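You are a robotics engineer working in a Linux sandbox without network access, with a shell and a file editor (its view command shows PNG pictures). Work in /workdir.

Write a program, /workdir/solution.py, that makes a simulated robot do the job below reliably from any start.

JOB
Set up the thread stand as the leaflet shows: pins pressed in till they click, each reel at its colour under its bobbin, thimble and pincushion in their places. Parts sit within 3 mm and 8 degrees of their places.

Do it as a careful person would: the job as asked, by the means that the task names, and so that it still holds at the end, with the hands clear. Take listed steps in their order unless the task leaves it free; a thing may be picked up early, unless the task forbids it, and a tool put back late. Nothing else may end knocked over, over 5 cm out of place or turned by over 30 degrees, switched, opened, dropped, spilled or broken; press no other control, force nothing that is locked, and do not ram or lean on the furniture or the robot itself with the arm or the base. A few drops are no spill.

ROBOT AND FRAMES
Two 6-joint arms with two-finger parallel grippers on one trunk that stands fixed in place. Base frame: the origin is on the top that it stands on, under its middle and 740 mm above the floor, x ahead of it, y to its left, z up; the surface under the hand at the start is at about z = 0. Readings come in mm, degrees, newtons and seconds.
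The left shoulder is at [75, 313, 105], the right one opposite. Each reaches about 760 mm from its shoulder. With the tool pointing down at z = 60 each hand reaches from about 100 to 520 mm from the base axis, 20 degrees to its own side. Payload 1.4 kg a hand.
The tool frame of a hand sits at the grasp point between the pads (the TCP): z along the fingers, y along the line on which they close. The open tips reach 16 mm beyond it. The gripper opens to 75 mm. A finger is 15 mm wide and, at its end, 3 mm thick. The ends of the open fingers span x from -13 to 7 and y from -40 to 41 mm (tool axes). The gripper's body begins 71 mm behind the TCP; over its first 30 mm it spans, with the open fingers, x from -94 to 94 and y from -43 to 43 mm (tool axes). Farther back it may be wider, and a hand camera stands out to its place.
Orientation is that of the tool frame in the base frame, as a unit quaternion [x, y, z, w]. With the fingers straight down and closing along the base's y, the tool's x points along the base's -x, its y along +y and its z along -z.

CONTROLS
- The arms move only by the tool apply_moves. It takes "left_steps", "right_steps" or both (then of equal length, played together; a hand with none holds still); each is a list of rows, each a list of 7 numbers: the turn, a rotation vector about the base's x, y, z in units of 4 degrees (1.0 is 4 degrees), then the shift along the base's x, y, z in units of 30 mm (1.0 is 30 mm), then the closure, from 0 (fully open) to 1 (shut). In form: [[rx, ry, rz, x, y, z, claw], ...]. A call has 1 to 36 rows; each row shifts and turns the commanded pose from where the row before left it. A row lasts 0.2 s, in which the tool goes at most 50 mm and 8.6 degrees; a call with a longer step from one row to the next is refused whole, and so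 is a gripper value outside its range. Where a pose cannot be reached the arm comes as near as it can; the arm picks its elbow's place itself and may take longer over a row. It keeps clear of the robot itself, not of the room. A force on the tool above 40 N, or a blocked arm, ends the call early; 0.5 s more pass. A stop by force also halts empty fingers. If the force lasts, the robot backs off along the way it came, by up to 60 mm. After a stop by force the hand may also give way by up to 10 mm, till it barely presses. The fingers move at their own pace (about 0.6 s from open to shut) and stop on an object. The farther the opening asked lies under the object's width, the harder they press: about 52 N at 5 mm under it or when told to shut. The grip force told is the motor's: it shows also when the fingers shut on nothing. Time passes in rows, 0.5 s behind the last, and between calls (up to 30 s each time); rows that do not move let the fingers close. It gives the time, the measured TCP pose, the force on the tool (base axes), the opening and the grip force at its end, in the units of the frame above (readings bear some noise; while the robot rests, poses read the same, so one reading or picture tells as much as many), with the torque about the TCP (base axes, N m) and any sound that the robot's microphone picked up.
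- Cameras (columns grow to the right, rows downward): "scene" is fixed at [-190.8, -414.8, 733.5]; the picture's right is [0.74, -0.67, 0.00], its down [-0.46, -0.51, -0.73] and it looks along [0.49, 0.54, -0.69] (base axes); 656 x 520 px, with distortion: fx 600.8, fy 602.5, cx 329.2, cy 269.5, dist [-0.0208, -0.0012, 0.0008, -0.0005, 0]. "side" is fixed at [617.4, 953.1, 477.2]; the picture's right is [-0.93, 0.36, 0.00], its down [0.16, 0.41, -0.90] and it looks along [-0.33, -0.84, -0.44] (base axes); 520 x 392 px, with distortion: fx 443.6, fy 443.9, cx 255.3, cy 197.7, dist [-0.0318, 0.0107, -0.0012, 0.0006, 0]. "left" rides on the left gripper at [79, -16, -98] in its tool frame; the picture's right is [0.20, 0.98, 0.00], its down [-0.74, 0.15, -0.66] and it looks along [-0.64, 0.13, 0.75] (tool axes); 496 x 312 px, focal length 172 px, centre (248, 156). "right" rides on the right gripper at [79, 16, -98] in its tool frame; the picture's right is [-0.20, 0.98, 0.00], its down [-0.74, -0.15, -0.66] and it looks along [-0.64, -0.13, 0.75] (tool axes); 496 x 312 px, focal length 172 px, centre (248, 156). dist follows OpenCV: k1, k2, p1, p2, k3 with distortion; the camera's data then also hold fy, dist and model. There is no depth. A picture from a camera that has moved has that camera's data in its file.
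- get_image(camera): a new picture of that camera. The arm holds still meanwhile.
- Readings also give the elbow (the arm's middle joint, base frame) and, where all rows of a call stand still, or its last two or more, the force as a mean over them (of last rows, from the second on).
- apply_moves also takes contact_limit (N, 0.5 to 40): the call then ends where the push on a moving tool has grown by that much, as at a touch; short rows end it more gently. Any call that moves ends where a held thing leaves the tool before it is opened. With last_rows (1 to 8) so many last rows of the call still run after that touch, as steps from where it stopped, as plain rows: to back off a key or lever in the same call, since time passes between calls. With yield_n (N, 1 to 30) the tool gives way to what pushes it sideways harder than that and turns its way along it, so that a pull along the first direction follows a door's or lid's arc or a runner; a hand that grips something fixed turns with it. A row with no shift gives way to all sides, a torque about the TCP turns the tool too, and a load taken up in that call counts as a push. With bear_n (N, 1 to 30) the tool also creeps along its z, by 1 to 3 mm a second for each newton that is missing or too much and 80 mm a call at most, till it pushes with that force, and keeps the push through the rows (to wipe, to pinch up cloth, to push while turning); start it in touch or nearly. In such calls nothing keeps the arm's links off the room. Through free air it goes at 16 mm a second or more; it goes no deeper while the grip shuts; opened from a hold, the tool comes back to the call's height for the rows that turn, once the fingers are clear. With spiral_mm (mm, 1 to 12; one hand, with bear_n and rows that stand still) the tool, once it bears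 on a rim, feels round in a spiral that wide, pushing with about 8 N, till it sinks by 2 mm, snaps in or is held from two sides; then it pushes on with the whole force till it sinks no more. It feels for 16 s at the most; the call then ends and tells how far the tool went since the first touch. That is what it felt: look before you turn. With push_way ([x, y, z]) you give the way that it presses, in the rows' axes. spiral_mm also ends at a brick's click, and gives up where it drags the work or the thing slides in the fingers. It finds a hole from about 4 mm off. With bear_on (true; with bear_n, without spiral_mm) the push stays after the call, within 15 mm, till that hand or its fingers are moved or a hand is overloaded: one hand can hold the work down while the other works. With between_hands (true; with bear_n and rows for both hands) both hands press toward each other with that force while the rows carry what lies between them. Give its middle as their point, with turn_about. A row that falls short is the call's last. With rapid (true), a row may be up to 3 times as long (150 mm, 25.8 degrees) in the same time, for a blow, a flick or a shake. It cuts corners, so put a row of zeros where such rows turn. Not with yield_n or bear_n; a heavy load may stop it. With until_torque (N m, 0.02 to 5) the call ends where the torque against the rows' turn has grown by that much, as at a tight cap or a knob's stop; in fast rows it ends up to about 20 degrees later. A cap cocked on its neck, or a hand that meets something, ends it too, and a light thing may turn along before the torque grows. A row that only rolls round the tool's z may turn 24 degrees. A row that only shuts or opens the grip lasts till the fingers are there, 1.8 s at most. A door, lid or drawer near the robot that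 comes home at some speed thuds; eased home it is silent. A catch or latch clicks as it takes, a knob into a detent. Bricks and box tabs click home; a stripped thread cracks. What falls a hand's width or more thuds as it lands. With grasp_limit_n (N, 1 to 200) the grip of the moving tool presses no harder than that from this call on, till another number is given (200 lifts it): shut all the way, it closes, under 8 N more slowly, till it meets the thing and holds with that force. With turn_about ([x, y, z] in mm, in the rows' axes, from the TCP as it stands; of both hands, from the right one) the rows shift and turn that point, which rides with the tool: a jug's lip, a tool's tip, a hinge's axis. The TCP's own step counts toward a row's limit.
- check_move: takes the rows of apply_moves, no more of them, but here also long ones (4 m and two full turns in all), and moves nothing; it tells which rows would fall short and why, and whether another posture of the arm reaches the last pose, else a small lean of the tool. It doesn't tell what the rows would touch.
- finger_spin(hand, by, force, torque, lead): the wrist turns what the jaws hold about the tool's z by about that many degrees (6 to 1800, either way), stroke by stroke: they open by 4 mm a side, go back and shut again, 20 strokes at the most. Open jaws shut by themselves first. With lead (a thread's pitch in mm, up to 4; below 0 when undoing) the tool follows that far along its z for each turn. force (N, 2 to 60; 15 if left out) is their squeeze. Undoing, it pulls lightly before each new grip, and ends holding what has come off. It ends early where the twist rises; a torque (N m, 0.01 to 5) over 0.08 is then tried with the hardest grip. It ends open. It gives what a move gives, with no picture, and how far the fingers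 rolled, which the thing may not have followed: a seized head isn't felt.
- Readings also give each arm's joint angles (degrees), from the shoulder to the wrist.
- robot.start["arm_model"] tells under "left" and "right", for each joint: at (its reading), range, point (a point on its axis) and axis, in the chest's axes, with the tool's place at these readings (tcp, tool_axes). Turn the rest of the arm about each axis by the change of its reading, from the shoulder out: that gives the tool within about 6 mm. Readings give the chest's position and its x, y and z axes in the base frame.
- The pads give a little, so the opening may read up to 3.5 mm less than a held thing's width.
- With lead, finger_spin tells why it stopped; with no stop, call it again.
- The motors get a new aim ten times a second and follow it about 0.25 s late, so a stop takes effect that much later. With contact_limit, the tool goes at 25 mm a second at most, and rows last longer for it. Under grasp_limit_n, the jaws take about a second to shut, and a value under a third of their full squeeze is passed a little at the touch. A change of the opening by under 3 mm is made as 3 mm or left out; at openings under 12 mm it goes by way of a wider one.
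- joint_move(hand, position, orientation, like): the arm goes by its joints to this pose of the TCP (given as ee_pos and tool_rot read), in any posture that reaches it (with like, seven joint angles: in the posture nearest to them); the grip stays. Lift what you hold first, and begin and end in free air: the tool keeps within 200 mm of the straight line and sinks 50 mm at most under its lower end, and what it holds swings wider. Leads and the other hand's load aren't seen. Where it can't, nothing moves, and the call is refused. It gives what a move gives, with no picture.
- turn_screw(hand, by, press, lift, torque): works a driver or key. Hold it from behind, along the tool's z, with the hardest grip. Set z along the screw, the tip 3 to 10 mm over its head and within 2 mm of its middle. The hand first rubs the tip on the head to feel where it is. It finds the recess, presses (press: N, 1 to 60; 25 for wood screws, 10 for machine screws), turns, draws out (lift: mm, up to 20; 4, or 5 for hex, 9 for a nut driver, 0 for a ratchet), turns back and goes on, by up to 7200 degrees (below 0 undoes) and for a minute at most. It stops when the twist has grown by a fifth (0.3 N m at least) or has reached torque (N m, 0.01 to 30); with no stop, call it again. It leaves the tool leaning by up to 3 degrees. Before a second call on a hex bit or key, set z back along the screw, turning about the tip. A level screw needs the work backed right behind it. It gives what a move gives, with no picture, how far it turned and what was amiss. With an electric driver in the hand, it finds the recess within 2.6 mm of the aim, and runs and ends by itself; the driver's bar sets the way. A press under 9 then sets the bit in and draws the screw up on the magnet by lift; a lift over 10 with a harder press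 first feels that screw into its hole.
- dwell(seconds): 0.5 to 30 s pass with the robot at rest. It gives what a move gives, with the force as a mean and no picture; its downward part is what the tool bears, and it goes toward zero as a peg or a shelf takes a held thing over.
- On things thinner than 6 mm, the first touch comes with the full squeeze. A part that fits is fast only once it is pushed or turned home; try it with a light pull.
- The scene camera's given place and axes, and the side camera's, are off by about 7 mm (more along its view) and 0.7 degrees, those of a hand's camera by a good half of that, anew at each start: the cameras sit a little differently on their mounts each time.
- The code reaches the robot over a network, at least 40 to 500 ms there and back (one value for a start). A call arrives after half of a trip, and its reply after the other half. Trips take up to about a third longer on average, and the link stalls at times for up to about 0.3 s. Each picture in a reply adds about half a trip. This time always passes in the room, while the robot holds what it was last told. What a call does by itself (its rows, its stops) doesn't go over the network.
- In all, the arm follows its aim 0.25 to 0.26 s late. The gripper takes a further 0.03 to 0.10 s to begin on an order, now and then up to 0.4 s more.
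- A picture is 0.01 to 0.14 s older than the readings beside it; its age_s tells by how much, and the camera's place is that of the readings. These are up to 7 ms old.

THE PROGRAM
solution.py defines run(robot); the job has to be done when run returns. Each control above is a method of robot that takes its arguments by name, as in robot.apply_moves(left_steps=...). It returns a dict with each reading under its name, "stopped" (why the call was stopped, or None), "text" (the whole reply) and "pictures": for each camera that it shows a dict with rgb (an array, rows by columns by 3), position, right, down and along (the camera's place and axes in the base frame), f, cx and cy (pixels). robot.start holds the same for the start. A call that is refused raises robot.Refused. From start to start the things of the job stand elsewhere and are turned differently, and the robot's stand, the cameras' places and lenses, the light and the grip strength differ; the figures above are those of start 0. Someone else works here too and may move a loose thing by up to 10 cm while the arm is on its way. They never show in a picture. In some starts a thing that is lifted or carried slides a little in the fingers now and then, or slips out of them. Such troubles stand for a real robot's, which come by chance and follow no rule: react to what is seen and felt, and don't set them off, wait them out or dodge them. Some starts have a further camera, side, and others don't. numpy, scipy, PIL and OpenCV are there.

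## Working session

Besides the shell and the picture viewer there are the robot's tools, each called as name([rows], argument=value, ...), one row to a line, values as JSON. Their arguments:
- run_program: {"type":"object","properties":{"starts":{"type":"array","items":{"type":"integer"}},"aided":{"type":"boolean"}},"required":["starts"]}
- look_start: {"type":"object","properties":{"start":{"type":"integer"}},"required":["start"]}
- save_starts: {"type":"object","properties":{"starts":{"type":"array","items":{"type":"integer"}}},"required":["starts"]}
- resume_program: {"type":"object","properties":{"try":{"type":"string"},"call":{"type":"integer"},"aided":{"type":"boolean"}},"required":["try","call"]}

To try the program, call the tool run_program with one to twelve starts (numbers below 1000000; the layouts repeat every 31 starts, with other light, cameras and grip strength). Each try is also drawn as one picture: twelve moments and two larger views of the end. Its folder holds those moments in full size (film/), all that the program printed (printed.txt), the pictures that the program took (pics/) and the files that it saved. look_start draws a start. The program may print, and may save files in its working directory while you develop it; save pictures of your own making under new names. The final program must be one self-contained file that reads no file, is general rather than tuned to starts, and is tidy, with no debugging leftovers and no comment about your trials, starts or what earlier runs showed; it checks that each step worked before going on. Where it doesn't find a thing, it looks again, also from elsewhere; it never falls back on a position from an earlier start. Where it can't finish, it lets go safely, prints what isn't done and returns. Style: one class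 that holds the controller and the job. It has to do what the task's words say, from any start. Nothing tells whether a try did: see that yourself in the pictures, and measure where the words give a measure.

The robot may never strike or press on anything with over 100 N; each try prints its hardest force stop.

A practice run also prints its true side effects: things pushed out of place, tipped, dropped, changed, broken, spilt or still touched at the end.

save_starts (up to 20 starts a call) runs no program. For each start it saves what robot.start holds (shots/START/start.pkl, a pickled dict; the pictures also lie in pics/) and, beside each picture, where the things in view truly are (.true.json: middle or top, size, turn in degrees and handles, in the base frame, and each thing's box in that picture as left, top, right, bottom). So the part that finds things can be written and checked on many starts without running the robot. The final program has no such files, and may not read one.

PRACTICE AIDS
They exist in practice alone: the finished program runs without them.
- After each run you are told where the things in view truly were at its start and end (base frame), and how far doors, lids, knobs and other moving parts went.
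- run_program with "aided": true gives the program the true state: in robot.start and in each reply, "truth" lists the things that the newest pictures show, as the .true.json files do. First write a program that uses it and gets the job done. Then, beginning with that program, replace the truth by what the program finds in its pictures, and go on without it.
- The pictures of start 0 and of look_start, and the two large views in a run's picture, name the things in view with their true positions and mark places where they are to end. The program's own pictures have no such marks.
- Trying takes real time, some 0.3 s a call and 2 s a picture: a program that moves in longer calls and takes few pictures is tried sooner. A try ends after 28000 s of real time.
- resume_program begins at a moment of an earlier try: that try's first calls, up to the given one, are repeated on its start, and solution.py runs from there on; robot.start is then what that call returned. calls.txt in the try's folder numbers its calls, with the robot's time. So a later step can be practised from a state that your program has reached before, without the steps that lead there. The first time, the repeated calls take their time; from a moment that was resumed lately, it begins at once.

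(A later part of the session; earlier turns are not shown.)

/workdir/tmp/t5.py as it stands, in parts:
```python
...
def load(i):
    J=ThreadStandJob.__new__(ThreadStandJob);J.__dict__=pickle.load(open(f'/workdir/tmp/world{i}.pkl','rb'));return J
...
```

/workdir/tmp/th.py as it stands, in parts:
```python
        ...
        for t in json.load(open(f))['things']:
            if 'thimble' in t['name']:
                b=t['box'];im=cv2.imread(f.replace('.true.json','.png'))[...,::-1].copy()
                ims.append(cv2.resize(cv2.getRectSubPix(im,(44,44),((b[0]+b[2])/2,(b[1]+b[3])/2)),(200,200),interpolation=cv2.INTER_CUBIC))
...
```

View /workdir/tmp/a.png

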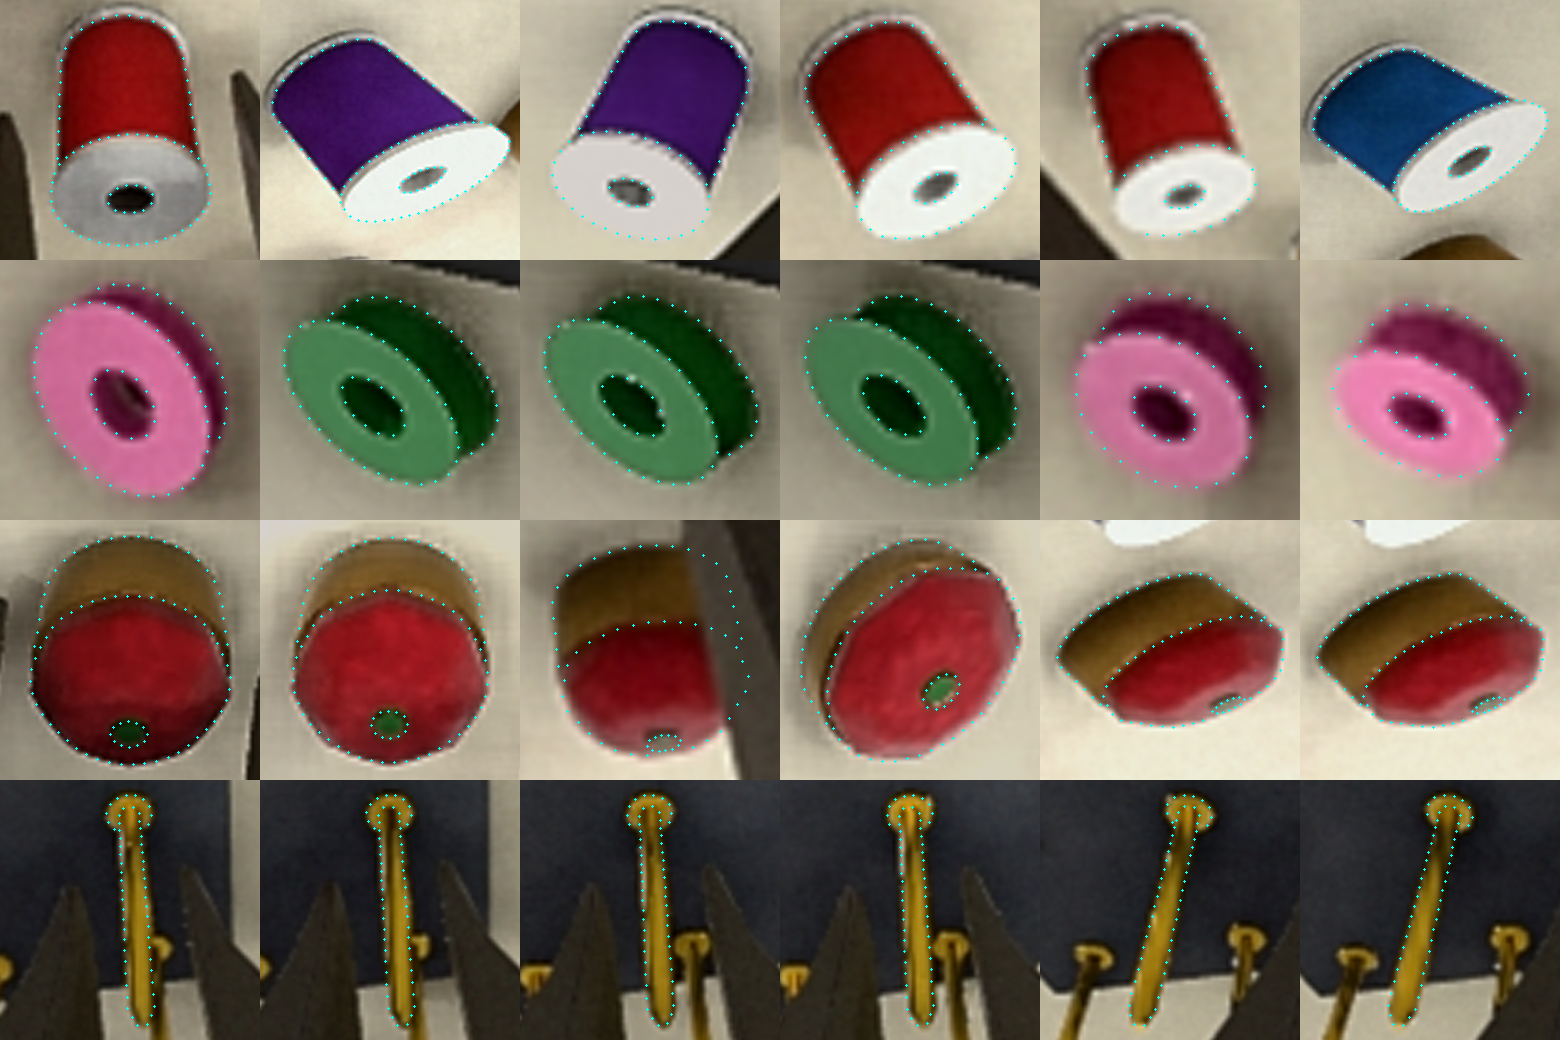

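```bash
cd /workdir && python -c "
import json;d=json.load(open('shots/0/pics/000_scene.true.json'));print(d.keys());print(d['things'][-3:])"; sed -i "s/b=t\['box'\]/b=[v for k,v in t.items() if 'box' in k or 'pix' in k][0]/" tmp/th.py; python tmp/th.py
```

```text
dict_keys(['time_s', 'things'])
[{'name': 'steel thimble', 'centre': [145.0, 373.0, 11.0], 'size': [19.0, 19.0, 22.0], 'yaw': -79.0, 'tilt': 0, 'foot_top_z': [0.0, 22.0], 'box': [179, 244, 185, 258]}, {'name': 'red pincushion', 'centre': [249.0, 493.0, 19.0], 'size': [42.0, 42.0, 37.0], 'yaw': -66.0, 'tilt': 0, 'foot_top_z': [0.0, 37.0], 'box': [180, 183, 202, 208]}, {'name': 'brass reel pin', 'centre': [415.0, 26.0, 48.0], 'size': [11.0, 11.0, 79.0], 'yaw': -106.0, 'tilt': 0, 'foot_top_z': [8.0, 87.0], 'box': [420, 247, 429, 278]}]Traceback (most recent call last):
  File "/workdir/tmp/th.py", line 21, in <module>
    b=[v for k,v in t.items() if 'box' in k or 'pix' in k][0];im=cv2.imread(f.replace('.true.json','.png'))[...,::-1].copy()
      ~~~~~~~~~~~~~~~~~~~~~~~~~~~~~~~~~~~~~~~~~~~~~~~~~~~~^^^
IndexError: list index out of range
```

View /workdir/tmp/a.png

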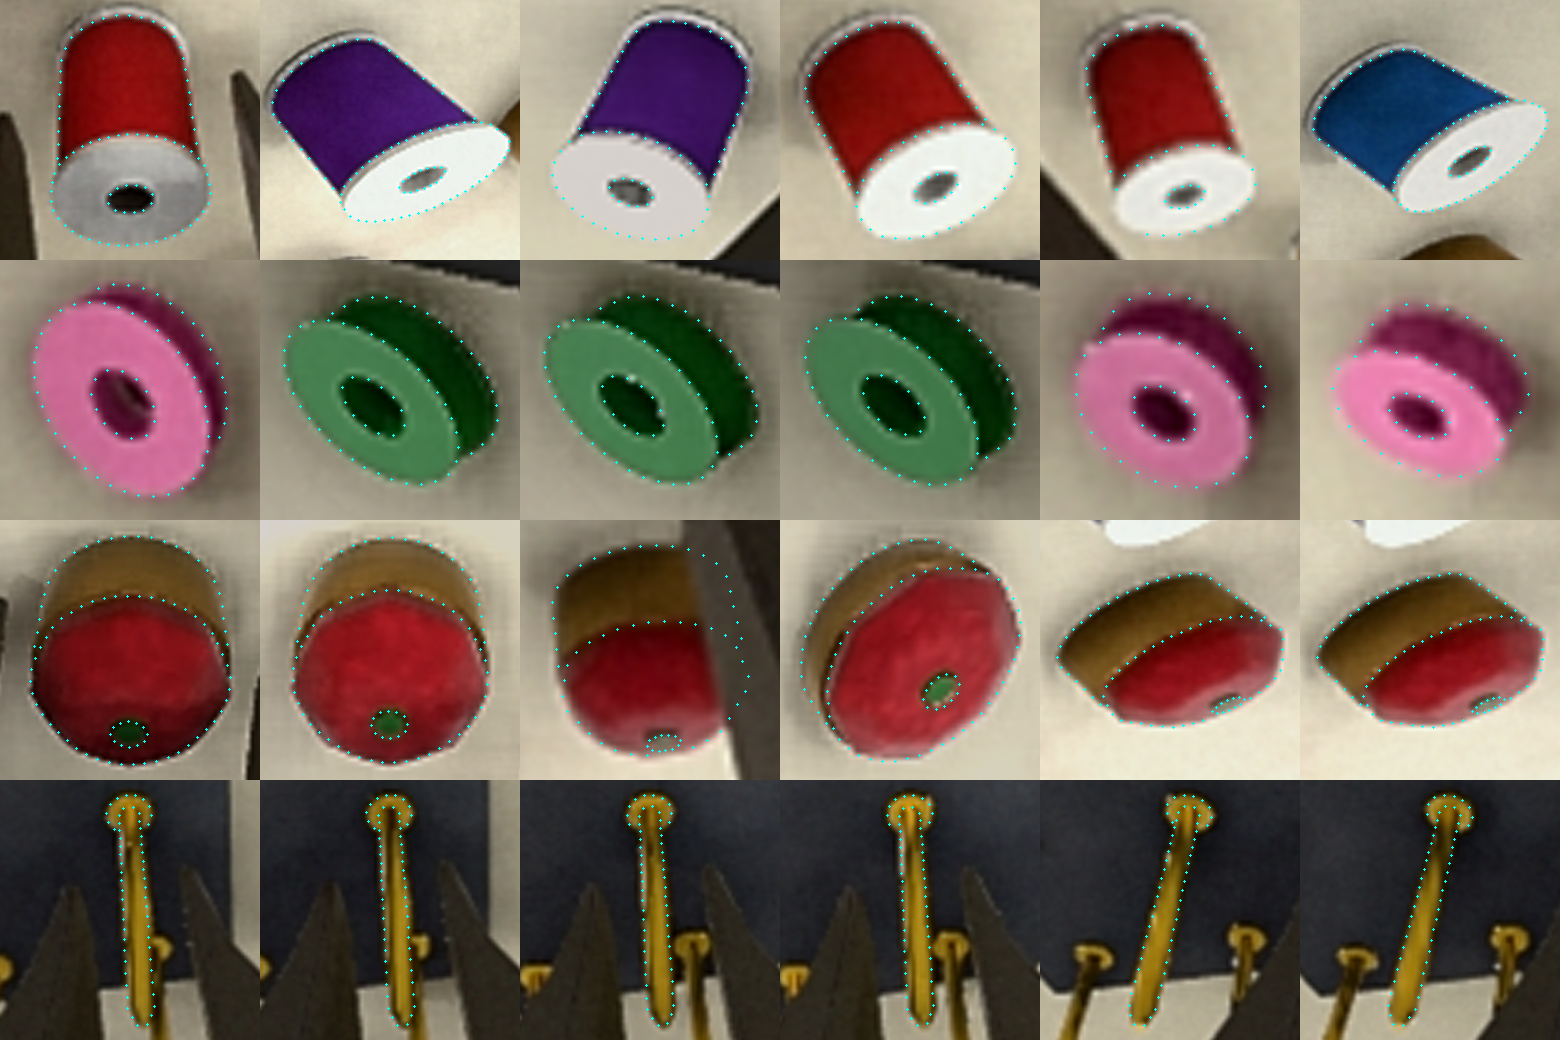

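```bash
cd /workdir && sed -i "s/if 'thimble' in t\['name'\]:/if 'thimble' in t['name'] and 'box' in t:/" tmp/th.py; python tmp/th.py && echo ok
```

```text
ok
```

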